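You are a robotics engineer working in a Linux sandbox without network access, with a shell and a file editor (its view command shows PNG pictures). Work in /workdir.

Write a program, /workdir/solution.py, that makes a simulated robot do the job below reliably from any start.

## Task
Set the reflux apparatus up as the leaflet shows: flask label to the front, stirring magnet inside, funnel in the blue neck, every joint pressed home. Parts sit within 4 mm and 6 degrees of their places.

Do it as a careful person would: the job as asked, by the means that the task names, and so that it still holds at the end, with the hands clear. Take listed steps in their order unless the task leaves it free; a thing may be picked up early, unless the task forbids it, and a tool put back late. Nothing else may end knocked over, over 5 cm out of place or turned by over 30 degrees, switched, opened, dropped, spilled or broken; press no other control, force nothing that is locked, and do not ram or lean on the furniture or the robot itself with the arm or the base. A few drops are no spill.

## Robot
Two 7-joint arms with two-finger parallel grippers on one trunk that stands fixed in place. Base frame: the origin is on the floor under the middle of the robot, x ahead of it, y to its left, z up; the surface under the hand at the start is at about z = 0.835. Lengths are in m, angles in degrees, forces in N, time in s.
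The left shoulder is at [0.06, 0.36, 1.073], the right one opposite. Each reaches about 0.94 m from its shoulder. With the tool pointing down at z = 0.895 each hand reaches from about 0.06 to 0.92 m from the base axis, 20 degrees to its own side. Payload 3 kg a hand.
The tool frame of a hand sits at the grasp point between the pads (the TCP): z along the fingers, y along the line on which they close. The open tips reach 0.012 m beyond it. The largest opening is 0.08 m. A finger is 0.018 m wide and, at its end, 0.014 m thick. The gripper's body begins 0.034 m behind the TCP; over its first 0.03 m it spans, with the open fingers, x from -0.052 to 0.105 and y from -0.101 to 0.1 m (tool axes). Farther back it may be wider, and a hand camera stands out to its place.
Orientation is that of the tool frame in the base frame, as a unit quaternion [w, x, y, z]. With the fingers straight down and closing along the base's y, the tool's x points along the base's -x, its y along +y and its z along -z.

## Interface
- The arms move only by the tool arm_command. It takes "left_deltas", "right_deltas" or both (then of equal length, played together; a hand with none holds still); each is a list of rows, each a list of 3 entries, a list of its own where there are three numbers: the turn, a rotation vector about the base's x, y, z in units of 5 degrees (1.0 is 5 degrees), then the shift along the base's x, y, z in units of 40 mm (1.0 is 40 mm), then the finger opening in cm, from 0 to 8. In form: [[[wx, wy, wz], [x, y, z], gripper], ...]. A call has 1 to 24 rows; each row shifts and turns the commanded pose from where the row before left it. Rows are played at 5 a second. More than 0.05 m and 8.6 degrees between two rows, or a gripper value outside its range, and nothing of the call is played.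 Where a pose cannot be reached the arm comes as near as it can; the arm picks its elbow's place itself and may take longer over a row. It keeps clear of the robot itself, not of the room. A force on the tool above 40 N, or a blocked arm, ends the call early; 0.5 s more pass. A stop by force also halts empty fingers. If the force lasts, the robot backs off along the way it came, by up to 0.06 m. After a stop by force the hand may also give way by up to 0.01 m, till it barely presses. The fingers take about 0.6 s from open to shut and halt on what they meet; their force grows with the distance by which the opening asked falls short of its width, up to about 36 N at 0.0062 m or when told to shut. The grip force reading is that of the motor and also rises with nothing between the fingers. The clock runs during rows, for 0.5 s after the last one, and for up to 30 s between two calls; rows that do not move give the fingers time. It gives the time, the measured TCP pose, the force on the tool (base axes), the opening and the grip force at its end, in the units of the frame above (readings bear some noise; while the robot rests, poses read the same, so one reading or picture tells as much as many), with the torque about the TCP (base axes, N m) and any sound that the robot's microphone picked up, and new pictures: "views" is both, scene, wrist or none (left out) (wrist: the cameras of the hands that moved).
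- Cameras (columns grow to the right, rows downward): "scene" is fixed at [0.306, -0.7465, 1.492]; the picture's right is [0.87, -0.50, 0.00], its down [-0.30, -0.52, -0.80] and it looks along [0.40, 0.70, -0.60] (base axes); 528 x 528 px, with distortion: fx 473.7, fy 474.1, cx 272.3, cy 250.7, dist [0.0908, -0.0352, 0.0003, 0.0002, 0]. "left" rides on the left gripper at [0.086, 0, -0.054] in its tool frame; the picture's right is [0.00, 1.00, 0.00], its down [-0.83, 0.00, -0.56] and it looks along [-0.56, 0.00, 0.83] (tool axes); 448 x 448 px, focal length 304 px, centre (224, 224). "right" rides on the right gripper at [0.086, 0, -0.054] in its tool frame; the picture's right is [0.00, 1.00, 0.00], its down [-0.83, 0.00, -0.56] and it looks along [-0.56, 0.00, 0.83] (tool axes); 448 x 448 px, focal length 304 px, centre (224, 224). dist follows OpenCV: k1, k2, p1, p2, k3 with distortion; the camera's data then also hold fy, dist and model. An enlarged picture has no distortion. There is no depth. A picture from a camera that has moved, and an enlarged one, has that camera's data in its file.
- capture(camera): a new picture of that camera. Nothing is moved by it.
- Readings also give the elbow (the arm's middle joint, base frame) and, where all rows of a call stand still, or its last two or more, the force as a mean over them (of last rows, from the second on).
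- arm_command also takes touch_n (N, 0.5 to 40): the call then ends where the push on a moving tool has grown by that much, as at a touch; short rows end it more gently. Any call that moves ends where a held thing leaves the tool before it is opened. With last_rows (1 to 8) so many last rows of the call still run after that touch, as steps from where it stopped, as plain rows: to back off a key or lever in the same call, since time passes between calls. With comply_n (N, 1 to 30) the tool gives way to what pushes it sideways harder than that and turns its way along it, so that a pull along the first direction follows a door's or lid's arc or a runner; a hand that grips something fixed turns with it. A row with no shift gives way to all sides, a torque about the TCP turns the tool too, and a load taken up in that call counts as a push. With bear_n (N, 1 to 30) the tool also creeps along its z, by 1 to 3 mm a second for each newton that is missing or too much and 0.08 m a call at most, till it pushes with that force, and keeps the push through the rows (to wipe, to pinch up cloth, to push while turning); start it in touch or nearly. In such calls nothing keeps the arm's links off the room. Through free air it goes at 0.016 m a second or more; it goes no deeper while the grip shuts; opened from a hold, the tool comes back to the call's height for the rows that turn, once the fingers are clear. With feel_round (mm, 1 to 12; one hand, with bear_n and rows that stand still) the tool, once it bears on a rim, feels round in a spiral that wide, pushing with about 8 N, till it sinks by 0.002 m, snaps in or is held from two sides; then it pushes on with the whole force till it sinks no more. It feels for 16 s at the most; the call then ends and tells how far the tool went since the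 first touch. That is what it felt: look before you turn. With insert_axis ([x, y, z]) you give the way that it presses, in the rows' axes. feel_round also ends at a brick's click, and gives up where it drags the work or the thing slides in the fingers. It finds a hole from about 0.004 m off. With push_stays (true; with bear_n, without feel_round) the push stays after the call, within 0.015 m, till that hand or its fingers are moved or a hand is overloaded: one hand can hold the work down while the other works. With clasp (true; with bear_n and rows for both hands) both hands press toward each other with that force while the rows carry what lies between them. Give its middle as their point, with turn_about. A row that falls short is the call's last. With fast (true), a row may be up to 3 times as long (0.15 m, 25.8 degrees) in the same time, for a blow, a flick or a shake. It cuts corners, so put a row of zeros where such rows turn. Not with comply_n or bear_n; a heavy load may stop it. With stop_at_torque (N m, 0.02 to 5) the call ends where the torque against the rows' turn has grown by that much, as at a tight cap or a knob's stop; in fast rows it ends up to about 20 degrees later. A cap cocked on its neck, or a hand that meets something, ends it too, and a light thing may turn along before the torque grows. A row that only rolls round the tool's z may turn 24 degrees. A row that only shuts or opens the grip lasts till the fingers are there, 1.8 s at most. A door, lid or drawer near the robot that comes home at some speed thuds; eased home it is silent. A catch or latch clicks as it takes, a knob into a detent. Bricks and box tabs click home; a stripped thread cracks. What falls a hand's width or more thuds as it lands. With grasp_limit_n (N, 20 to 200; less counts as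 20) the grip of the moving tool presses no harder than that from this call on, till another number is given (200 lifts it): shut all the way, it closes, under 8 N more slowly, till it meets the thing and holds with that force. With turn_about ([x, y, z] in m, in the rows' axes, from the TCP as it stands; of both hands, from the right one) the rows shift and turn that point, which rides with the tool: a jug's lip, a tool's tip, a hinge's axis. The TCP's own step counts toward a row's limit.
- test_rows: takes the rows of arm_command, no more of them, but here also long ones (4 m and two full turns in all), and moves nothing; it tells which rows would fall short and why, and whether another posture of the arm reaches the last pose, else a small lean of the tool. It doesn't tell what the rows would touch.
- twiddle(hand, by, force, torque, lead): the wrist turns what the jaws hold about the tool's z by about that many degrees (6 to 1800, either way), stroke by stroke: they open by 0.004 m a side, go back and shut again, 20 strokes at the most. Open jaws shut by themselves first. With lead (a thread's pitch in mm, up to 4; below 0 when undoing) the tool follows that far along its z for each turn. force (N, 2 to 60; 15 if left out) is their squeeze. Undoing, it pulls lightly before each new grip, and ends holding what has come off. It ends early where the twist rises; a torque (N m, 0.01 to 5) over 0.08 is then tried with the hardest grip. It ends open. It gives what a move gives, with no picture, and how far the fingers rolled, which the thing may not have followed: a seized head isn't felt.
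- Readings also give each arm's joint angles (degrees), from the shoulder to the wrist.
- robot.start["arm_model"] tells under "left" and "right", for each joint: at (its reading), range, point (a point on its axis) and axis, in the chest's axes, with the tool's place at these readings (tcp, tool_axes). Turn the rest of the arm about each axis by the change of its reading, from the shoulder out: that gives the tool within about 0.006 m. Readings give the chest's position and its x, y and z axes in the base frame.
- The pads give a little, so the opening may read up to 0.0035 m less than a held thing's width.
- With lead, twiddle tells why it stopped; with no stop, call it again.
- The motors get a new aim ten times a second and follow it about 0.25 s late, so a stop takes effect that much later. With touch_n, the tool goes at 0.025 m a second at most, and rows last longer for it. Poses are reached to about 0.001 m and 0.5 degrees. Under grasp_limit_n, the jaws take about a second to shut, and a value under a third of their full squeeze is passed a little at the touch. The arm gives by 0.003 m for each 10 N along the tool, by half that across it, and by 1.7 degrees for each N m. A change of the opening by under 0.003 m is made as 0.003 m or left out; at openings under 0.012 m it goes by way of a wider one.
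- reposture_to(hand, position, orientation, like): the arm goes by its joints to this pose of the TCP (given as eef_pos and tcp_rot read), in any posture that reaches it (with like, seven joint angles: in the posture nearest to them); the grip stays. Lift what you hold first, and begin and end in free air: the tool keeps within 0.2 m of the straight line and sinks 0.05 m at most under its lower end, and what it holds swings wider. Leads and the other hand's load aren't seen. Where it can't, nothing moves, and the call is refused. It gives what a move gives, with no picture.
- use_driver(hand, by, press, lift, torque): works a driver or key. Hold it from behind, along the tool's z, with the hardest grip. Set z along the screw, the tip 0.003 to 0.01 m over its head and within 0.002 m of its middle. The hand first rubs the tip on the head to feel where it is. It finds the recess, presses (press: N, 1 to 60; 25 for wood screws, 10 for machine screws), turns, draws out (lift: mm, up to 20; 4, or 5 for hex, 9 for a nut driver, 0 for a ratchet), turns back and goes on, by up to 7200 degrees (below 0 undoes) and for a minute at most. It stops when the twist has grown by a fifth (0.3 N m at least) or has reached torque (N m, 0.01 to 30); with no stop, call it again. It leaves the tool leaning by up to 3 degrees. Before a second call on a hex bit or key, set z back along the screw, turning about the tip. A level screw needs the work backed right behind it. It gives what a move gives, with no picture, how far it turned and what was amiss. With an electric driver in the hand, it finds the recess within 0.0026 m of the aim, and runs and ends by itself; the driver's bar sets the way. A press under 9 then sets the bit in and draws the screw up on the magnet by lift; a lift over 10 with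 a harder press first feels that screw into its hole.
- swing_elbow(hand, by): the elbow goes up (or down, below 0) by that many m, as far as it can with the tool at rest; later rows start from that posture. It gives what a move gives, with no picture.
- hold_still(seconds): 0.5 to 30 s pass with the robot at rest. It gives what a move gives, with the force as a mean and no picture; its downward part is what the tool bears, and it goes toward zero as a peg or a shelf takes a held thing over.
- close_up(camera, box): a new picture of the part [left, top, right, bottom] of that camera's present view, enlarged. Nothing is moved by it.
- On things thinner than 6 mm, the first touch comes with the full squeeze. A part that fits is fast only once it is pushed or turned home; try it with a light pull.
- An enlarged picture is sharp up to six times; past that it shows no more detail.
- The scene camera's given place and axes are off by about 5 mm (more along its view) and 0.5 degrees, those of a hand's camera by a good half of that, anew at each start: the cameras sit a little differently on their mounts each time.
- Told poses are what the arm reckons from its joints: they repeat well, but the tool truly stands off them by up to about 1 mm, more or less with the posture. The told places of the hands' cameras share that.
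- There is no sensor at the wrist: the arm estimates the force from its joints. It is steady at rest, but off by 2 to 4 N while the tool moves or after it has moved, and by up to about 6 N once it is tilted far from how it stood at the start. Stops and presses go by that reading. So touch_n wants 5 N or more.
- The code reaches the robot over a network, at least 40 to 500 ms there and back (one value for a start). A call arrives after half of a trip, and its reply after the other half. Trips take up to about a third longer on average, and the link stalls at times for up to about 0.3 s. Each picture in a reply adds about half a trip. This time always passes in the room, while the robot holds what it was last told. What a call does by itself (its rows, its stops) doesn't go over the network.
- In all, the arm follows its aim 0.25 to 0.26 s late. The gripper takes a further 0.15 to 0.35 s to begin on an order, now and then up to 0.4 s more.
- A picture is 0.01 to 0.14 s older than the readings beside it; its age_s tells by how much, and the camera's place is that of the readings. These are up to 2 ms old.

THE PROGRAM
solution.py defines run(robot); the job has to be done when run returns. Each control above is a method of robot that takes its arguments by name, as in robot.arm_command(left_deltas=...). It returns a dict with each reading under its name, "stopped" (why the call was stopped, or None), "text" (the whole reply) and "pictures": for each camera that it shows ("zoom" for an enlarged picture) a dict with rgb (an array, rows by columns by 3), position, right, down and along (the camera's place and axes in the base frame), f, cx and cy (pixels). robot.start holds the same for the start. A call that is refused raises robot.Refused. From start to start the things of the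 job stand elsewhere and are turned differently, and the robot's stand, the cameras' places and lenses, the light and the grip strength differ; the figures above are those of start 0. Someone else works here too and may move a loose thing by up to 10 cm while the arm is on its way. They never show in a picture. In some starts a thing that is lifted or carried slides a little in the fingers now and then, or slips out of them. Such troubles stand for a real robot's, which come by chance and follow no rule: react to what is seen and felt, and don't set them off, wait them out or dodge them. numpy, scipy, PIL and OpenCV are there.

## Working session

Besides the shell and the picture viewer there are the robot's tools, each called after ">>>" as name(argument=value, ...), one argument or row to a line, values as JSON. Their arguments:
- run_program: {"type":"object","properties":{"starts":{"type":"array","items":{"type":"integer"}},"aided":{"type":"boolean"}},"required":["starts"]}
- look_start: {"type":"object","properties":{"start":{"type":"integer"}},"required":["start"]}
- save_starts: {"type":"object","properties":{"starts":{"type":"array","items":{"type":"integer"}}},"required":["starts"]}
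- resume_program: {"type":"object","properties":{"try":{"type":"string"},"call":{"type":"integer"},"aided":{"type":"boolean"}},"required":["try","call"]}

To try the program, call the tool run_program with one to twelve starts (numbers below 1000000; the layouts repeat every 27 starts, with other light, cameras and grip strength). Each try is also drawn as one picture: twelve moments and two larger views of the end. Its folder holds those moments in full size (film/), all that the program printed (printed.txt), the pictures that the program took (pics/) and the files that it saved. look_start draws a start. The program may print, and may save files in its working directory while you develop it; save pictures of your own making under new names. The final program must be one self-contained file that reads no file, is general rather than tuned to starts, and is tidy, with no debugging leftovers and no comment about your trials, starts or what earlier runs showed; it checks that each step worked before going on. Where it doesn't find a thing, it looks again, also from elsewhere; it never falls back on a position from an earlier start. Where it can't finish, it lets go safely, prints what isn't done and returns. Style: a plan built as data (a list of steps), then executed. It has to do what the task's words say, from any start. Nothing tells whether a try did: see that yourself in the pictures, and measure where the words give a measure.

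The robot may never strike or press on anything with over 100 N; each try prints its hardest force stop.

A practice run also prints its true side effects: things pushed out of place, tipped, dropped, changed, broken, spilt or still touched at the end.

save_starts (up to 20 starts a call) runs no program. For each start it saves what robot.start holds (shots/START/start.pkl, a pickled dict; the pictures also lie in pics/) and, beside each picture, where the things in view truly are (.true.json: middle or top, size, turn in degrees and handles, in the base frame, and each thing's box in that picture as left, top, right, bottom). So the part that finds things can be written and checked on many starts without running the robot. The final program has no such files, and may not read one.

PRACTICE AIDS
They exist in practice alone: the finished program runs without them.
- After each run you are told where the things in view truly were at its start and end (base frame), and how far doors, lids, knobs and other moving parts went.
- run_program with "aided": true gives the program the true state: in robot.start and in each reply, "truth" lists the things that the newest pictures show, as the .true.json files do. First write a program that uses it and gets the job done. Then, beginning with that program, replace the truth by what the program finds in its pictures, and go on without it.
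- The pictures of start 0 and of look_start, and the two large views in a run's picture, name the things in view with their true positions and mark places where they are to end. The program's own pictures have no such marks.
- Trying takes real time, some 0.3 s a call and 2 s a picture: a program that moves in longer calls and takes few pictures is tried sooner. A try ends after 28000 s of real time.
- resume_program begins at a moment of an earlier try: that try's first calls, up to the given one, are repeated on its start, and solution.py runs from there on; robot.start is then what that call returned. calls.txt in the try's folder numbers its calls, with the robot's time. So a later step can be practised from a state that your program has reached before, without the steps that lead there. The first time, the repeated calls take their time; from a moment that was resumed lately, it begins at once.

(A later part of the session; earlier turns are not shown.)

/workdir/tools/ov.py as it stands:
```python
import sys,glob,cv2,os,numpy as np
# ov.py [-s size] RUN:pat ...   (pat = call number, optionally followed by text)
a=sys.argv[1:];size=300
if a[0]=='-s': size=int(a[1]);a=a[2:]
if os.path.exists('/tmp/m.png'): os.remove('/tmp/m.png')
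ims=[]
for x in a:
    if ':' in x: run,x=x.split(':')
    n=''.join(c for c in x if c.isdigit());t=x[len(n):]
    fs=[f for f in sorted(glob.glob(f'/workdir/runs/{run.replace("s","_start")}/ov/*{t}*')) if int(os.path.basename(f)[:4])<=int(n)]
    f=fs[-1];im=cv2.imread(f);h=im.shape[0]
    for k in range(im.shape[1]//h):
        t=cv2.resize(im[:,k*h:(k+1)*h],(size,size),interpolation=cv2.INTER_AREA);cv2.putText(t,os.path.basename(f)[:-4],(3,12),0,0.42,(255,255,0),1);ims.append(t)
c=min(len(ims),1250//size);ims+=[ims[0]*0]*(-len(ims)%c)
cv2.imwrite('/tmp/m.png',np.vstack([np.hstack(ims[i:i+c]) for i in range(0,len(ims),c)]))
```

```bash
cd /workdir; cat src/d_find.py
```

```text
# ---------------------------------------------------------------- finding things

# Each hue's direction (degrees) in the plane of log(r/g) and log(g/b), its tolerance, and how vivid it is at least.
HUES = {RED: (5, 16, 0.45), ORANGE: (47, 16, 0.2), YELLOW: (85, 14, 0.27), GREEN: (148, 25, 0.45), BLUE: (238, 28, 0.35)}
LIGHT = GLASS


def ramp(values, low, high):
    return np.clip((values - low) / (high - low), 0, 1)


def smooth_level(grey, mask):
    """The smooth brightness of a face, fitted past what lies on it."""
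    v, u = np.nonzero(mask)
    x, y = (u - u.mean()) / 100, (v - v.mean()) / 100
    terms = np.stack([x ** i * y ** j for i in range(4) for j in range(4 - i)], 1)
    values, level = grey[mask], np.full(len(u), np.median(grey[mask]))
    for width in (25, 12, 6):
        weight = 1 / (1 + ((values - level) / width) ** 4)
        normal = (terms.T * weight) @ terms + np.diag([0.0] + [1e-3 * len(u)] * 9)
        level = terms @ np.linalg.solve(normal, terms.T @ (weight * values))
    return level


class Tints:
    """For each pixel of a view, how much it speaks for (+1) or against (-1) each material; 0 where it cannot tell."""

    def __init__(self, view, known):
        self.view, n = view, view.size
        rgb = cv2.GaussianBlur(view.rgb.astype(np.float32), (0, 0), 0.7)
        grey = rgb.mean(2)
        plain = (np.ptp(rgb, axis=2) < 0.4 * grey) & (grey > 70) & (rgb.max(2) < 250)
        if plain.sum() > 500:
            rgb /= np.median(rgb[plain] / grey[plain, None], 0)
        red, green, blue = np.moveaxis(np.log(rgb + 12), 2, 0)
        hue, vivid = np.degrees(np.arctan2(green - blue, red - green)), np.hypot(green - blue, red - green)
        self.rays = view.rays(np.stack(np.meshgrid(*[np.arange(1, n, 2.0)] * 2), -1))
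        self.depth = np.full(self.rays.shape[:2], 9.0)
        ground = cv2.resize(self.trace_room(known), (n, n), interpolation=cv2.INTER_NEAREST)
        floor = cv2.morphologyEx(cv2.blur(grey, (3, 3)), cv2.MORPH_OPEN, np.ones((n // 10,) * 2))
        excess = grey - cv2.blur(np.minimum(floor, 75), (15, 15))
        light, white = ramp(excess, 22, 52), ramp(excess, 40, 100)
        tells = (ground > 0) & (cv2.erode(ground, np.ones((5, 5))) == cv2.dilate(ground, np.ones((5, 5))))
        for face in np.unique(ground[tells & (ground > 1)]):
            on = tells & (ground == face)
            level = smooth_level(grey, on)
            white[on] = np.where(level > 240, 0.5, 0.15 + 0.85 * ramp(grey[on] - level, 5, 20))
            light[on] = np.maximum(white[on], 0.25 + 0.25 * ramp(level - grey[on], 8, 20))
        self.maps = np.zeros((n, n, STEEL + 1), np.float16)
        hued = np.zeros((n, n), np.float32)
        for material, (angle, tolerance, least) in HUES.items():
            like = ramp(abs(wrap(hue - angle)), 1.4 * tolerance, tolerance) * ramp(vivid, 0.7 * least, 1.1 * least)
            like *= ramp(rgb.max(2), 45, 60)
            self.maps[..., material] = np.maximum(2 * like - 1, light * 0.5 - 1) * (ground > 0)
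            hued = np.maximum(hued, like)
        self.maps[..., WHITE] = ((2 * white - 1) * (1 - hued) - 0.3 * hued) * tells
        self.maps[..., LIGHT] = ((2 * light - 1) * (1 - hued) - 0.3 * hued) * tells
        self.maps[..., STEEL] = cv2.dilate(self.maps[..., LIGHT].astype(np.float32), np.ones((3, 3)))
        self.maps[..., NOTHING] = (1 - 2 * np.maximum(light, hued)) * tells
        for shape, T in view.screens:
            self.explain(shape, T)

    def cast(self, shape, T):
        """The distance to a placed shape along the ray of every second pixel."""
        corners = apply(T, list(itertools.product(*np.transpose(shape.bounds))))
        pixels, depth = self.view.project(corners)
        low, high = np.zeros(2, int), np.array(self.depth.shape)
        if depth.min() > 0.02:
            low, high = (np.clip(edge, 0, high).astype(int) for edge in (pixels.min(0) / 2, pixels.max(0) / 2 + 1))
        window, reach = np.s_[low[1]:high[1], low[0]:high[0]], np.full(self.depth.shape, 9.0)
        rays = self.rays[window]
        if rays.size:
            eye = apply(inverse(T), self.view.eye)
            reach[window] = shape.cast(eye, rays.reshape(-1, 3) @ T[:3, :3])[0].reshape(rays.shape[:2])
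        return reach

    def trace_room(self, known):
        """Number the ground behind each pixel: 1 for the counter, from 2 on for the racks' faces, else 0."""
        grounds = np.full(self.depth.shape, not known, np.uint8)
        for name, (shape, T) in known.items():
            if name in PARTS:
                continue
            reach = self.cast(shape, T)
            nearer = reach < self.depth
            self.depth[nearer] = reach[nearer]
            at = apply(inverse(T), self.view.eye + self.rays[nearer] * reach[nearer, None]) / MM
            ground = (name == "counter") * (at[:, 2] > -0.5)
            if name == "racks":
                ground = np.zeros(len(at), int)
                for k, (middle, half, height) in enumerate(RACKS):
                    gap = np.c_[abs(at[:, :2] - middle) - half, at[:, 2] - height]
                    on = (gap < 1).all(1)
                    screw = (gap[:, :2] > -11).all(1) & (gap[:, 2] > -0.5)
                    ground[on] = np.where(screw, 0, 2 + 3 * k + gap.argmax(1))[on]
                for x, y, radius, _ in RACK_HOLES:
                    ground[np.hypot(at[:, 0] - x, at[:, 1] - y) < radius + 1] = 1
            grounds[nearer] = ground
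        return grounds

    def explain(self, shape, T, own=()):
        """Take the pixels that a thing covers out of the search, but for hues that are not its own."""
        reach = self.cast(shape, T)
        self.depth = np.minimum(self.depth, reach)
        covered = cv2.resize((reach < 9).astype(np.uint8), self.maps.shape[:2], interpolation=cv2.INTER_NEAREST)
        covered = cv2.dilate(covered, np.ones((4, 4))) > 0
        self.maps[covered] *= (self.maps[covered] > 0) & [m in HUES and m not in own for m in range(STEEL + 1)]

    def at(self, points, materials):
        pixels, depth = self.view.project(points)
        inside = (depth > 0.03) & (pixels > 0).all(-1) & (pixels < self.view.size).all(-1)
        u, v = np.moveaxis(np.where(inside[..., None], pixels, 0).astype(int), -1, 0)
        reach = np.linalg.norm(points - self.view.eye, axis=-1)
        return self.maps[v, u, materials].astype(np.float32) * (inside & (reach < self.depth[v // 2, u // 2] + 6 * MM))


@functools.cache
def spine(shape):
    """A few points well inside a shape, and their materials."""
    rows = []
    for cone in shape.cones:
        count = int(round(cone[6] / (6 * MM)))
        rows += [[*(cone[:3] + cone[3:6] * cone[6] * (k + 0.5) / count), cone[9]] for k in range(count)]
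    rows = np.array(rows + [[*T[:3, 3], material] for T, _, material in shape.boxes[:1]])
    rows = rows[np.unique(np.linspace(0, len(rows) - 1, 8).astype(int))]
    return rows[:, :3], rows[:, 3].astype(int)


@functools.cache
def probes(shape, count=160):
    """Pairs of points just outside and just inside a shape, with their normals and the materials within."""
    rng, skin = np.random.default_rng(0), shape.skin(0.002)
    points = skin[rng.integers(len(skin), size=4000)] + 4 * MM * unit(rng.standard_normal((4000, 3)))
    points = points[shape.distance(points) > 1.5 * MM]
    normals = unit(np.stack([shape.distance(points + d) - shape.distance(points - d) for d in np.eye(3) * MM], 1))
    surface = points - normals * shape.distance(points)[:, None]
    features, chosen = np.c_[surface / shape.extent, 0.4 * normals], [0]
    gaps = np.full(len(points), np.inf)
    for _ in range(count - 1):
        gaps = np.minimum(gaps, np.linalg.norm(features - features[chosen[-1]], axis=1))
        chosen.append(gaps.argmax())
    surface, normals = surface[chosen], normals[chosen]
    inner = surface - 2 * MM * normals
    materials = np.array([shape.cast(p + 3 * MM * n, -n[None])[1][0] for p, n in zip(inner, normals)])
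    kept = materials != NOTHING
    return (surface + 2.5 * MM * normals)[kept], inner[kept], normals[kept], materials[kept]


class Search:
    """The search for things in a set of views, in a world of things that are known already."""

    def __init__(self, views, world):
        self.views, self.world = views, world
        self.tints = [Tints(view, world.things) for view in views]
        self.rng = np.random.default_rng(1)
        for name in world.things:
            if name in PARTS:
                self.explain(name)

    def explain(self, name):
        shape, T = self.world.things[name]
        own = {*shape.cones[:, 9], *(box[2] for box in shape.boxes), *([BLUE] if name == "block" else [])}
        for tints in self.tints:
            tints.explain(shape, T, own)

    def near(self, point, border=-30):
        """The views that have this point in them, the nearest first."""
        return sorted((t for t in self.tints if t.view.sees(np.array([point]), border=border, screened=False)[0]),
                      key=lambda t: np.linalg.norm(t.view.eye - point))

    def anchors(self, material, count, region):
        """The places at which the most views show this material; region is None or a point to keep near."""
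        points, heights = [np.zeros((0, 3))], np.arange(4, 180, 4) * MM
        for tints in self.tints:
            inner = cv2.distanceTransform((tints.maps[..., material] > 0.4).astype(np.uint8), cv2.DIST_L2, 3)
            v, u = np.nonzero((inner > 1.5) & (inner >= cv2.dilate(inner, np.ones((5, 5)))))
            pick = self.rng.permutation(len(u))[:150]
            rays = tints.view.rays(np.c_[u[pick], v[pick]] + 0.5)
            rays = rays[rays[:, 2] < -0.2]
            line = tints.view.eye + rays[:, None] * ((TABLE + heights - tints.view.eye[2]) / rays[:, 2:])[..., None]
            best = self.agreement(line, material).argmax(1) if len(rays) else []
            points.append(line[np.arange(len(rays)), best])
        points = np.vstack(points)
        if region is not None:
            points = points[np.linalg.norm((points - region)[:, :2], axis=1) < 0.2]
        score, chosen = self.agreement(points, material), []
        while len(chosen) < count and len(score) and score.max() > 0.25:
            chosen.append(points[score.argmax()])
            score[np.linalg.norm(points - chosen[-1], axis=1) < (12 if material in HUES else 20) * MM] = -1
        return chosen

    def agreement(self, points, material):
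        around = np.vstack([np.zeros(3), np.eye(3), -np.eye(3)]) * 3 * MM
        values = np.array([t.at(points[..., None, :] + around[:1 if points.ndim > 2 else 7], material).mean(-1)
                           for t in self.tints])
        return values.sum(0) / ((values != 0).sum(0) + 1.5)

    def score(self, shape, poses):
        """How well the colours in and beside the outline agree with each pose, from -1 to 1."""
        outer, inner, normals, materials = probes(shape)
        outer, inner, normals = apply(poses, outer), apply(poses, inner), normals @ np.swapaxes(poses[:, :3, :3], 1, 2)
        worth = np.where(np.isin(materials, list(HUES)), 2.0, 1.0)
        sums = np.zeros((2, 2, len(poses)))
        for tints in self.near(inner.mean((0, 1)))[:7]:
            facing = dot(normals, unit(tints.view.eye - inner.mean(1))[:, None])
            for k, (points, kinds, weight) in enumerate(((inner, materials, ramp(facing, -0.3, 0) * (1.1 - facing) * worth),
                                                         (outer, np.zeros_like(materials), ramp(abs(facing), 0.4, 0.1)))):
                n, m = np.nonzero(weight > 0)
                values, weight = tints.at(points[n, m], kinds[m]), (weight / weight.sum(1, keepdims=True))[n, m]
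                sums[k] += [np.bincount(n, weight * x, len(poses)) for x in (values, values != 0)]
        sunk = np.maximum(TABLE - inner[..., 2].min(1), 0)
        return [0.6, 0.4] @ (sums[:, 0] / (sums[:, 1] + 0.8)) - sunk / (20 * MM)

    def climb(self, part, T):
        """Random search round a pose."""
        shape = part.shape
        for shift in (5 * MM, 3 * MM, 1.5 * MM):
            spins = self.rng.standard_normal((160, 3)) * min(0.35, 1.5 * shift / shape.extent)
            R = Rotation.from_rotvec(spins).as_matrix() @ T[:3, :3]
            if part.period == 360 and shape.extent < 0.095:
                R[::2] = R[::2] @ turn(EZ, self.rng.uniform(0, 360, 80))
            pivot = shape.middle * EZ
            poses = frame(R, apply(T, pivot) + self.rng.standard_normal((160, 3)) * shift * 0.7 - R @ pivot)
            poses[0] = T
            score = self.score(shape, poses)
            T = poses[score.argmax()]
        return T, score.max()

    def shortlist(self, shape, poses, place):
        """The numbers of the poses in which the views of a place show most of a shape's core."""
        core, materials = spine(shape)
        centres = apply(poses, core)
        kept = np.flatnonzero(centres[..., 2].min(1) > TABLE)
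        rough = sum(t.at(centres[kept], materials).mean(1) for t in self.near(place))
        return kept[np.argsort(-rough)[:300]] if len(kept) and np.ndim(rough) else []

    def shifts(self, name, T):
        """The best rough pose, with its score, of a part that has been moved along the counter from a pose."""
        shape = PARTS[name].shape
        places = grid(-0.13, 0.13, -0.13, 0.13, 0.003 + shape.extent / 30)
        drops = {0, round(TABLE - apply(T, shape.skin(0.005))[:, 2].min(), 2)}
        poses = np.vstack([frame(p=np.c_[places, np.full(len(places), drop)]) @ T for drop in drops])
        poses = poses[self.shortlist(shape, poses, apply(T, shape.middle))]
        score = self.score(shape, poses) if len(poses) else []
        return [(poses[score.argmax()], score.max() + 0.04)] if len(poses) else []

    def guesses(self, name, last=None):
        """Rough poses of a part with their scores, the best first; last: the pose near which to search."""
        part = PARTS[name]
        found, region = ([], None) if last is None else (self.shifts(name, last), apply(last, part.shape.middle))
        k = np.arange(int(250 + 6000 * part.shape.extent * (name != "flask"))) + 0.5
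        z = 1 - 2 * k / len(k)
        ways = np.c_[np.sqrt(1 - z * z) * np.cos(2.4 * k), np.sqrt(1 - z * z) * np.sin(2.4 * k), z]
        resting = np.array([*(turn(EZ, np.arange(0, 360, 6)) @ turn(EY, part.lying[0]) @ EZ), EZ, -EZ])
        turns = np.array([axes_from(way, EZ) for way in [*ways, *resting]])
        bonus = np.r_[np.zeros(len(ways)), np.full(len(resting), 0.04)]
        if part.period == 360:
            rolls = turn(EZ, np.arange(0, 360, 22.5 if name == "flask" else 90))
            turns, bonus = (turns[:, None] @ rolls).reshape(-1, 3, 3), np.repeat(bonus, len(rolls))
            turns, bonus = np.vstack([turns, turn(EZ, np.arange(0, 360, 15))]), np.r_[bonus, np.full(24, 0.04)]
        for material, points in part.anchors:
            bonuses = np.repeat(bonus, len(points))
            for anchor in self.anchors(material, 6 if material in HUES else 24, region):
                poses = frame(turns[:, None], anchor - points @ np.swapaxes(turns, 1, 2)).reshape(-1, 4, 4)
                kept = self.shortlist(part.shape, poses, anchor)
                if len(kept):
                    score = self.score(part.shape, poses[kept]) + bonuses[kept]
                    for group in (bonuses[kept] > 0, bonuses[kept] == 0):
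                        if group.any():
                            found.append((poses[kept][group][score[group].argmax()], score[group].max()))
        found = distinct(part, found, 6 * MM)[:8]
        return distinct(part, [self.climb(part, T) for T, _ in found], 5 * MM)

    def part(self, name, last=None):
        """The best fit of a part, with its merit."""
        part, best = PARTS[name], (Fit(np.eye(4)), 0.0)
        guesses = self.guesses(name, last)
        for T, score in guesses[:5]:
            if score < guesses[0][1] - 0.25:
                break
            views = [t.view for t in self.near(apply(T, part.shape.middle), 10)[:7]]
            for start in variants(name, T):
                fit = fit_part(name, start, views, self.world, 3 * MM)
                if (rest := at_rest(name, fit.pose, self.world)) is not None:
                    level = fit_resting(name, rest, views, self.world, 1.5 * MM)
                    fit = level if level.quality > fit.quality - (0.2 if name == "magnet" else 0.04) else fit
                merit = 0.5 * (fit.quality + self.score(part.shape, fit.pose[None])[0]) - self.world.misfit(name, fit.pose)
                if merit > best[1]:
                    best, witnesses = (fit, merit), views
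        if best[1] > 0:
            return best_roll(name, best[0], lambda start: refit(name, start, witnesses, self.world, 1.5 * MM)), best[1]
        return best

    def upright(self, shape, points, materials, places, yaws):
        """The place and the yaw on the counter at which points of an upright thing meet their materials best."""
        def score(poses):
            values = np.array([t.at(apply(poses, points), materials) for t in self.tints])
            return (values.sum(0) / ((values != 0).sum(0) + 1)).mean(1)
        poses = frame(p=np.c_[places, np.full(len(places), TABLE)])
        poses = poses[np.argsort(-score(poses @ frame(turn(EZ, np.median(yaws)))))[:8]]
        poses = (poses[:, None] @ frame(turn(EZ, yaws))).reshape(-1, 4, 4)
        T = poses[score(poses).argmax()]
        views = [t.view for t in self.tints]
        others = list(self.world.things.values())
        fit = fit_pose(shape, T, views, [6 * MM, 6 * MM, 0.3 * MM], [0.02, 0.02, np.ptp(yaws[:2]) / 2 + 0.05],
                       others, step=shape.extent / 25)
        return fit_pose(shape, fit.pose, views, [2 * MM, 2 * MM, 0.3 * MM], [0.02, 0.02, np.ptp(yaws[:2]) / 4 + 0.05],
                        others, step=shape.extent / 25)

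    def racks(self):
        points = [(x + a * i + 7 * i * out, y + b * j, height) for (x, y), (a, b), height in RACKS
                  for i in (-1, 1) for j in np.linspace(-0.6, 0.6, 3) for out in (-1, 1)]
        points += [(x + a * i, y + b * j + 7 * j * out, height) for (x, y), (a, b), height in RACKS
                   for i in (-0.5, 0.5) for j in (-1, 1) for out in (-1, 1)]
        return self.upright(FURNITURE["racks"], np.array(points) * MM, np.tile([LIGHT, NOTHING], len(points) // 2),
                            grid(0.5, 0.78, -0.6, -0.1, 0.008), np.zeros(2))

    def leaflet(self):
        corners, room = LEAFLET.marks[:, :3], self.world.things["racks"][1][:3, 3]
        across, up = unit(corners[1] - corners[0]), unit(corners[3] - corners[0])
        points = [corners[0] + across * d + up * 0.012 * out for d in np.linspace(0.03, 0.39, 6) for out in (1, -1)]
        points += [corner + up * d + across * 0.012 * out * side for corner, side in zip(corners, (1, -1))
                   for d in (0.015, 0.035, 0.06) for out in (1, -1)]
        return self.upright(LEAFLET, np.array(points), np.tile([LIGHT, NOTHING], len(points) // 2),
                            room[:2] + grid(0.25, 0.48, -0.05, 0.4, 0.008), np.arange(-12, 13, 3.0))

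    def block(self):
        spokes = turn(EZ, np.arange(0, 360, 30)) @ EX
        well = np.array([57.9, 52.2, 37]) + np.vstack([np.zeros(3), spokes[::2] * 7])
        points = np.vstack([spokes * 62 + (0, 0, 35.5), spokes * 76 + (0, 0, 35.5), well]) * MM
        room = self.world.things["racks"][1][:3, 3]
        fit = self.upright(PARTS["block"].shape, points, np.repeat([LIGHT, NOTHING, LIGHT], [12, 12, 7]),
                           room[:2] + grid(-0.08, 0.46, -0.2, 0.72, 0.007), np.arange(0, 360, 5.0))
        return fit, fit.quality


def grid(x0, x1, y0, y1, step):
    return np.stack(np.meshgrid(np.arange(x0, x1, step), np.arange(y0, y1, step)), -1).reshape(-1, 2)


def alike(part, A, B, within):
    """Whether two poses put both ends of a part's axis in the same places."""
    ends = np.array(part.shape.bounds) * EZ
    return np.linalg.norm(apply(A, ends) - apply(B, ends), axis=1).max() < within


def distinct(part, scored, within):
    """Scored poses, the best first, without those that are like a better one."""
    kept = []
    for T, score in sorted(scored, key=lambda pair: -pair[1]):
        if not any(alike(part, T, other, within) for other, _ in kept):
            kept.append((T, score))
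    return kept


def better(fit, rivals, margin):
    """A fit, or the best of its rivals if that beats it by the margin."""
    return max([fit, *rivals], key=lambda other: other.quality + margin * (other is fit))


def best_roll(name, fit, fit_from):
    """A fit, or a better one that is turned about the part's axis; all round, if the fit is weak."""
    if PARTS[name].period == 360 and name != "block":
        for rolls in (range(30, 331, 15) if name != "flask" and fit.quality < 0.55 else (), (-18, -12, -6, 6, 12, 18)):
            fit = better(fit, [fit_from(fit.pose @ frame(turn(EZ, roll))) for roll in rolls], 0.03)
    return fit


def variants(name, T):
    """A pose, and those that look much like it from afar."""
    turns = [np.eye(3), *[turn(EX, 180)] * (name in ("adaptor", "sleeve", "condenser"))]
    if name == "sleeve":
        up = axes_from(EZ, T[2, :3])
        turns += [up @ turn(axis, angle) for axis in (EX, EY) for angle in (90, -90)]
    middle = PARTS[name].shape.middle * EZ
    return [T @ frame(R, middle - R @ middle) for R in turns]


def at_rest(name, T, world):
    """The pose near this one in which the part lies or stands level on what is under it, if there is one."""
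    part = PARTS[name]
    tilt, middle = angle_between(T[:3, 2], EZ), apply(T, part.shape.middle * EZ)
    level = min((0, *part.lying, 180), key=lambda t: abs(t - tilt))
    if abs(level - tilt) > (45 if name == "magnet" else np.degrees(2.5 * MM / part.shape.extent)):
        return None
    T = turned_about(T, turn(np.cross(EZ, T[:3, 2] + 1e-9), level - tilt), middle)
    foot = apply(T, part.shape.skin(0.005))[:, 2].min() - world.pose("racks")[2, 3]
    drop = min((foot - height * MM for height in (0, *(rack[2] for rack in RACKS))), key=abs)
    return shifted(T, -drop * EZ) if abs(drop) < 3 * MM else None


def roll_error(name, tilt):
    """How far (degrees) to search a part's turn about its own axis, where its axis is known to this tilt."""
    return {0: 0.01, 45: 12, 60: 12, 360: tilt * (1 if name in ("flask", "block") else 2.5)}[PARTS[name].period]


def screens_for(name, world):
    return [thing for other, thing in world.things.items() if other not in (name, "counter", "shelf")]


def fit_part(name, T, views, world, shift, tilt=None):
    """Fit a part near a pose, free in all directions."""
    shape = PARTS[name].shape
    tilt = tilt or min(1.3 * np.degrees(shift / shape.extent), 14)
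    return fit_pose(shape, T, views, shift, [tilt, tilt, roll_error(name, tilt)], screens_for(name, world),
                    T[:3, :3], shape.middle * EZ)


def fit_resting(name, T, views, world, shift):
    """Fit a part that keeps its height and its tilt."""
    shape, axes = PARTS[name].shape, axes_from(T[:3, 2], EZ)
    tilt, upward = min(1.3 * np.degrees(shift / shape.extent), 12), axes[2] ** 2
    tilts = 0.2 * min(tilt, 4) + upward * tilt
    tilts[2] = roll_error(name, tilt)
    return fit_pose(shape, T, views, 0.5 * MM + (1 - upward) * shift, tilts, screens_for(name, world),
                    axes, shape.middle * EZ)


def fit_upright(name, T, views, others, shift):
    """Fit a part of the tower, which stays upright."""
    part = PARTS[name]
    yaw = 0.01 if name not in ("block", "flask") else 0.5 * shift / MM
    return fit_pose(part.shape, T, views, [shift, shift, 0.3 * shift], [0.01, 0.01, yaw], others, pivot=np.zeros(3))


def refit(name, T, views, world, shift):
    """Fit a part near a pose; if it lies level there, it is taken to stay so."""
    if name == "block":
        return fit_upright(name, T, views, screens_for(name, world), shift)
    rest = at_rest(name, T, world)
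    return fit_part(name, T, views, world, shift) if rest is None else fit_resting(name, rest, views, world, shift)
```

```bash
cd /workdir; python3 tools/ov.py -s 400 034s12:359 034s12:371 034s12:311; cat src/c_fit.py | sed -n 1,265p
```

```text
# ---------------------------------------------------------------- pictures and pose fitting

class Lens:
    """How a hand's camera truly sits: its turn from the told axes, and the TCP's place in its own axes."""

    def __init__(self, turn=np.eye(3), tcp=inverse(MOUNT)[:3, 3]):
        self.turn, self.tcp = turn, tcp

    def pose(self, told_axes, tcp):
        R = told_axes @ self.turn
        return frame(R, tcp - R @ self.tcp)


class View:
    """A picture with its camera's pose, and the placed shapes (the hands) that may hide things in it."""

    def __init__(self, picture, tcp=np.zeros(3), lens=Lens(), screens=()):
        u, _, w = np.linalg.svd(np.stack([picture["right"], picture["down"], picture["along"]], 1))
        self.told_axes, self.told_eye, self.tcp = u @ w, np.array(picture["position"]), tcp
        self.pose = lens.pose(self.told_axes, tcp)
        self.rgb = np.asarray(picture["rgb"])
        self.size = self.rgb.shape[0]
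        self.f, self.centre = picture["f"], np.array([picture["cx"], picture["cy"]])
        self.screens = list(screens)

    @property
    def eye(self):
        return self.pose[:3, 3]

    def project(self, points):
        """Pixel coordinates and depth."""
        q = (np.asarray(points) - self.eye) @ self.pose[:3, :3]
        return q[..., :2] / np.maximum(q[..., 2:], 1e-3) * self.f + self.centre, q[..., 2]

    def rays(self, pixels):
        xy = (np.asarray(pixels, float) - self.centre) / self.f
        return unit(np.concatenate([xy, np.ones_like(xy[..., :1])], -1)) @ self.pose[:3, :3].T

    def tones(self, pixels, blur):
        """The blurred picture, its bright end compressed, at a two-dimensional array of pixel coordinates."""
        low = np.clip(pixels.min((0, 1)) - 3 * blur - 2, 0, self.size - 2).astype(int)
        high = np.clip(pixels.max((0, 1)) + 3 * blur + 3, low + 2, self.size).astype(int)
        image = cv2.GaussianBlur(compress(self.rgb[low[1]:high[1], low[0]:high[0]]), (0, 0), max(blur, 0.6))
        at = (pixels - low - 0.5).astype(np.float32)
        return cv2.remap(image, at[..., 0], at[..., 1], cv2.INTER_LINEAR, borderMode=cv2.BORDER_REPLICATE)

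    def sees(self, points, others=(), border=3, screened=True):
        """Which points lie in the picture and are hidden by none of the placed shapes."""
        pixels, depth = self.project(points)
        seen = (depth > 0.02) & (pixels > border).all(1) & (pixels < self.size - border).all(1)
        rays, reach = unit(points - self.eye), np.linalg.norm(points - self.eye, axis=1)
        for shape, T in [*(self.screens if screened else ()), *others]:
            to_shape = apply(T, shape.middle) - self.eye
            along = rays @ to_shape
            near = seen & (to_shape @ to_shape - along ** 2 < shape.extent ** 2) & (along - shape.extent < reach)
            if near.any():
                seen[near] = shape.cast(apply(inverse(T), self.eye), rays[near] @ T[:3, :3])[0] > reach[near] - 0.5 * MM
        return seen


def compress(rgb):
    return np.sqrt((np.asarray(rgb, np.float32) + 8) / 263)


def visible_edges(shape, T, view, step, others):
    """Edge points of a placed shape: place, pixel, pixel normal and the materials on both sides."""
    eye = apply(inverse(T), view.eye)
    points, tangents = shape.outline(eye, step)
    count = len(points)
    extra, marks = shape.marked(eye, step)
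    points = np.vstack([points, extra])
    tangents = np.vstack([tangents, unit(marks[:, 3:6] - marks[:, :3])])
    rays, reach = unit(points - eye), np.linalg.norm(points - eye, axis=1)
    across = np.cross(rays, tangents)
    sunk = np.repeat([1.5 * MM, 3.5 * MM], [count, len(extra)])
    keep = (np.linalg.norm(across, axis=1) > 0.25) & (shape.cast(eye, rays, 0.1 * MM)[0] > reach - sunk)
    across = unit(across)
    ahead, behind = (shape.cast(eye, unit(points[:count] + sign * 0.2 * MM * across[:count] - eye))[1]
                     for sign in (1, -1))
    inward = (across[count:] * marks[:, 9:12]).sum(1) > 0
    ahead = np.r_[ahead, np.where(inward, marks[:, 12], marks[:, 13])].astype(int)
    behind = np.r_[behind, np.where(inward, marks[:, 13], marks[:, 12])].astype(int)
    keep &= ahead != behind
    points, tangents, across = apply(T, points[keep]), tangents[keep] @ T[:3, :3].T, across[keep] @ T[:3, :3].T
    seen = view.sees(points + across * MM, others) & view.sees(points - across * MM, others)
    points, tangents, across = points[seen], tangents[seen], across[seen]
    pixels = view.project(points)[0]
    normals = unit(view.project(points + tangents * 0.1 * MM)[0] - pixels)[:, ::-1] * [1, -1]
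    normals *= np.sign((normals * (view.project(points + across * 0.1 * MM)[0] - pixels)).sum(1))[:, None]
    return points, pixels, normals, ahead[keep][seen], behind[keep][seen]


class EdgeProfiles:
    """Edge strength across every model edge of every view, as a function of a small change of pose."""

    BINS = 24

    def __init__(self, shape, T, views, centre, reach, step, others):
        motions, strengths, pitches, view_of = [np.zeros((0, 6))], [np.zeros((0, 2 * self.BINS + 1))], [], []
        for k, view in enumerate(views):
            points, pixels, normals, ahead, behind = visible_edges(shape, T, view, step, others)
            if len(points) == 0:
                continue
            depth = view.project(points)[1]
            metres = np.median(depth) / view.f
            pitch = max(0.5, reach / metres / self.BINS)
            offsets = np.arange(-self.BINS - 1, self.BINS + 2) * pitch
            grid = pixels[:, None] + normals[:, None] * offsets[:, None]
            along = (normals[:, ::-1] * [1, -1])[:, None] * max(1.0, 0.3 * step / metres)
            blur = max(0.5, 0.7 * pitch)
            tones = view.tones(np.vstack([grid - along, grid, grid + along]), blur).reshape(3, len(grid), -1, 3).mean(0)
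            slope = (tones[:, 2:] - tones[:, :-2]) / (2 * pitch) * np.hypot(blur, 0.8) * 2.5
            size = np.linalg.norm(slope, axis=2)
            expected = unit(compress(COLOURS[ahead]) - compress(COLOURS[behind]))
            agree = np.maximum((slope * expected[:, None]).sum(2) / (size + 1e-6), 0)
            unsure = np.where((ahead == NOTHING) | (behind == NOTHING), 0.4, 0.1)[:, None]
            strengths.append(size * (unsure + (1 - unsure) * agree ** 2))
            xy = (pixels - view.centre) / view.f
            push = np.c_[normals, -(normals * xy).sum(1)] @ view.pose[:3, :3].T * (view.f / depth / pitch)[:, None]
            motions.append(np.c_[push, np.cross(points - centre, push)])
            pitches += [pitch * metres] * len(points)
            view_of += [k] * len(points)
        self.motion, self.raw = np.vstack(motions), np.vstack(strengths)
        self.strength = self.raw ** 2 / (self.raw ** 2 + 0.12 ** 2)
        self.pitch, self.view_of = np.array(pitches), np.array(view_of, int)

    def search(self, mean, root, rng):
        """The change of pose, drawn from a Gaussian and then narrowed, that meets the most edges."""
        rows = np.arange(len(self.motion))[::1 + len(self.motion) // 500]
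        centre, spread = np.zeros(6), np.eye(6)
        for width in (2.5, 2.0, 1.5, 1.0):
            table = ndimage.gaussian_filter1d(self.strength[rows], width, axis=1)
            table[:, [0, -1]] = table.mean()
            draws = centre + rng.standard_normal((1500, 6)) @ spread.T
            bins = np.clip(np.rint((mean + draws @ root.T) @ self.motion[rows].T) + self.BINS, 0, 2 * self.BINS)
            score = table[np.arange(len(rows)), bins.astype(int)].mean(1) - 0.002 * (draws ** 2).sum(1)
            best = draws[np.argsort(-score)[:25]]
            centre, spread = best[:5].mean(0), np.linalg.cholesky(np.cov(best.T) + 0.002 * np.eye(6))
        return mean + root @ best[0]

    def settle(self, change, mean, information, width):
        """Robust least squares onto the nearest strong edges; gives the change and its information."""
        low, mid, high = self.raw[:, :-2], self.raw[:, 1:-1], self.raw[:, 2:]
        peaks = np.where((mid > low) & (mid >= high), self.strength[:, 1:-1] * np.sqrt(mid), 0)
        places = np.arange(1 - self.BINS, self.BINS) + np.clip(
            0.5 * (high - low) / np.maximum(2 * mid - low - high, 1e-9), -0.5, 0.5)
        worth = min(1.0, 40 * len(set(self.view_of)) / len(self.motion))
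        for sigma in np.geomspace(width, max(width / 3, 0.2 * MM), 8):
            bins = np.maximum(sigma / self.pitch, 1.2)
            gap = places - (self.motion @ change)[:, None]
            pull = peaks * np.exp(-0.5 * (gap / bins[:, None]) ** 2)
            total = pull.sum(1) + 1e-9
            weight = worth * total / (total + 0.1) / bins ** 2
            normal = (self.motion * weight[:, None]).T @ self.motion + information
            change = change + np.linalg.solve(normal, self.motion.T @ (weight * (pull * gap).sum(1) / total)
                                              + information @ (mean - change))
        return change, normal

    def support(self, change):
        """For each edge point, how strong an edge lies on it."""
        gap = abs(np.arange(-self.BINS, self.BINS + 1) - (self.motion @ change)[:, None])
        return (self.strength * (gap <= np.maximum(0.5 * MM / self.pitch, 1.6)[:, None])).max(1)


class Fit:
    """A fitted pose, the share of its edges that the views show, and how loosely they fix it (m)."""

    def __init__(self, pose, quality=0.0, by_view=(), looseness=1.0):
        self.pose, self.quality, self.by_view, self.looseness = pose, quality, by_view, looseness


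def fit_pose(shape, T, views, shift=3 * MM, tilt=5.0, others=(), axes=np.eye(3), pivot=None, step=None):
    """Refine a pose from the edges in the views.

    shift (m) and tilt (degrees) are the expected errors along and about the given axes, at the pivot.
    """
    pivot = shape.middle if pivot is None else np.asarray(pivot, float)
    extent = shape.extent + np.linalg.norm(pivot - shape.middle)
    step = step or float(np.clip(extent / 20, 1 * MM, 3 * MM))
    shift, tilt = np.ones(3) * shift, np.ones(3) * np.radians(tilt)
    root = np.zeros((6, 6))
    root[:3, :3], root[3:, 3:] = axes * shift, axes * tilt
    information = np.linalg.inv(root @ root.T)
    wide = max(2.0 * np.hypot(shift.max(), 0.7 * extent * np.median(tilt)), 2 * MM)
    first, rng, result = T, np.random.default_rng(0), Fit(T)
    for stage, reach in enumerate((wide, max(wide / 3, 2 * MM), 1.5 * MM)):
        centre = apply(T, pivot)
        mean = np.r_[apply(first, pivot) - centre, rotvec(first[:3, :3] @ T[:3, :3].T)]
        edges = EdgeProfiles(shape, T, views, centre, reach, step, others)
        if len(edges.motion) < 12:
            return Fit(T)
        change = edges.search(mean, root, rng) if stage == 0 else np.zeros(6)
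        change, normal = edges.settle(change, mean, information, reach / (8, 4, 4)[stage])
        T = shifted(turned_about(T, Rotation.from_rotvec(change[3:]).as_matrix(), centre), change[:3])
        support = edges.support(change)
        by_view = [support[edges.view_of == k].mean() if (edges.view_of == k).sum() >= 8 else np.nan
                   for k in range(len(views))]
        result = Fit(T, support.mean(), by_view, np.sqrt(np.linalg.eigvalsh(np.linalg.inv(normal)[:3, :3])[-1]))
    return result


# ---------------------------------------------------------------- camera calibration

def find_tcp(views, close_ups, opening):
    """The TCP's place in a camera's axes, from the lines that show on the fingers."""
    lines, half = Shape(), opening / MM / 2
    for side, (start, end, face, inward, *materials) in itertools.product((1, -1), FINGER_LINES):
        lines.mark(*(np.add(point, (0, half, 0)) * (1, side, 1) for point in (start, end)), face,
                   np.multiply(inward, (1, side, 1)), *materials)
    lines.bounds = -np.array([9, half + 10, 8]) * MM, np.array([9, half + 10, 8]) * MM
    told = np.mean([(view.tcp - view.told_eye) @ view.told_axes for view in views], 0)
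    views, close_ups = [[copy.copy(view) for view in group] for group in (views[:3], close_ups)]
    for view in views + close_ups:
        view.pose, view.screens = np.eye(4), []
    fits = []
    for start in (told, Lens().tcp, *(Lens().tcp + 3 * MM * np.vstack([np.eye(3), -np.eye(3)]))):
        T = fit_pose(lines, frame(MOUNT[:3, :3].T, start), views + close_ups, 1.8 * MM, 0.2, pivot=np.zeros(3), step=0.5 * MM).pose
        fits.append(fit_pose(lines, T, close_ups, 0.6 * MM, 0.2, pivot=np.zeros(3), step=0.5 * MM))
    return max(fits, key=lambda fit: fit.quality).pose[:3, 3]


def matched_rays(views):
    """Rays (camera axes) of the features that two views share, with the numbers of the views."""
    sift, features, matches = cv2.SIFT_create(2000, contrastThreshold=0.01, enable_precise_upscale=True), [], []
    for view in views:
        mask = np.full((view.size,) * 2, 255, np.uint8)
        mask[290:, :130] = mask[290:, 318:] = 0
        points, marks = sift.detectAndCompute((compress(view.rgb).mean(2) * 250).astype(np.uint8), mask)
        small = [k for k, point in enumerate(points) if point.size < 12]
        features.append((view.rays(np.reshape([points[k].pt for k in small], (-1, 2)) + 0.5),
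                         marks[small] if small else None))
    for i, j in itertools.combinations(range(len(views)), 2):
        if min(len(features[i][0]), len(features[j][0])) < 10:
            continue
        pairs = [(a.queryIdx, a.trainIdx) for a, b in cv2.BFMatcher().knnMatch(features[i][1], features[j][1], k=2)
                 if a.distance < 0.8 * b.distance]
        a, b = (features[k][0][column] for k, column in zip((i, j), np.reshape(pairs, (-1, 2)).astype(int).T))
        normal, base = np.cross(a, b), views[j].eye - views[i].eye
        reach = np.array([dot(np.cross(base, ray), normal) / (dot(normal, normal) + 1e-12) for ray in (b, a)])
        good = (abs(unit(normal) @ base) < 0.012) & (reach > 0.15).all(0) & (reach < 0.9).all(0)
        matches += [(i, j, u @ views[i].pose[:3, :3], v @ views[j].pose[:3, :3], r)
                    for u, v, r in zip(a[good], b[good], np.hypot(*reach)[good])]
    return [np.array(column) for column in zip(*matches)]


def find_turns(views, lenses):
    """The turn of each hand's camera that makes the rays to common features meet; views: (hand, view)."""
    hands = np.array([HANDS.index(hand) for hand, _ in views])
    told, tcps = (np.array([getattr(view, key) for _, view in views]) for key in ("told_axes", "tcp"))
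    offsets = np.array([lenses[hand].tcp for hand, _ in views])
    i, j, a, b, reach = matched_rays([view for _, view in views])

    def misses(x, scale):
        R = told @ Rotation.from_rotvec(x[:6].reshape(2, 3)[hands] * 1e-3).as_matrix()
        eyes = tcps - (R @ offsets[..., None])[..., 0] + (hands[:, None] - 0.5) * x[6:] * MM
        normal = unit(np.cross((R[i] @ a[..., None])[..., 0], (R[j] @ b[..., None])[..., 0]))
        miss = dot(normal, eyes[j] - eyes[i]) / reach * 304 / scale
        return np.r_[np.sign(miss) * np.sqrt(np.log1p(miss * miss)) * scale / 0.4, x[:6] / 5, x[6:]]

    x = np.zeros(9)
    for scale in (3, 1, 0.5):
        x = least_squares(misses, x, args=(scale,)).x
    return dict(zip(HANDS, Rotation.from_rotvec(x[:6].reshape(2, 3) * 1e-3).as_matrix()))
```

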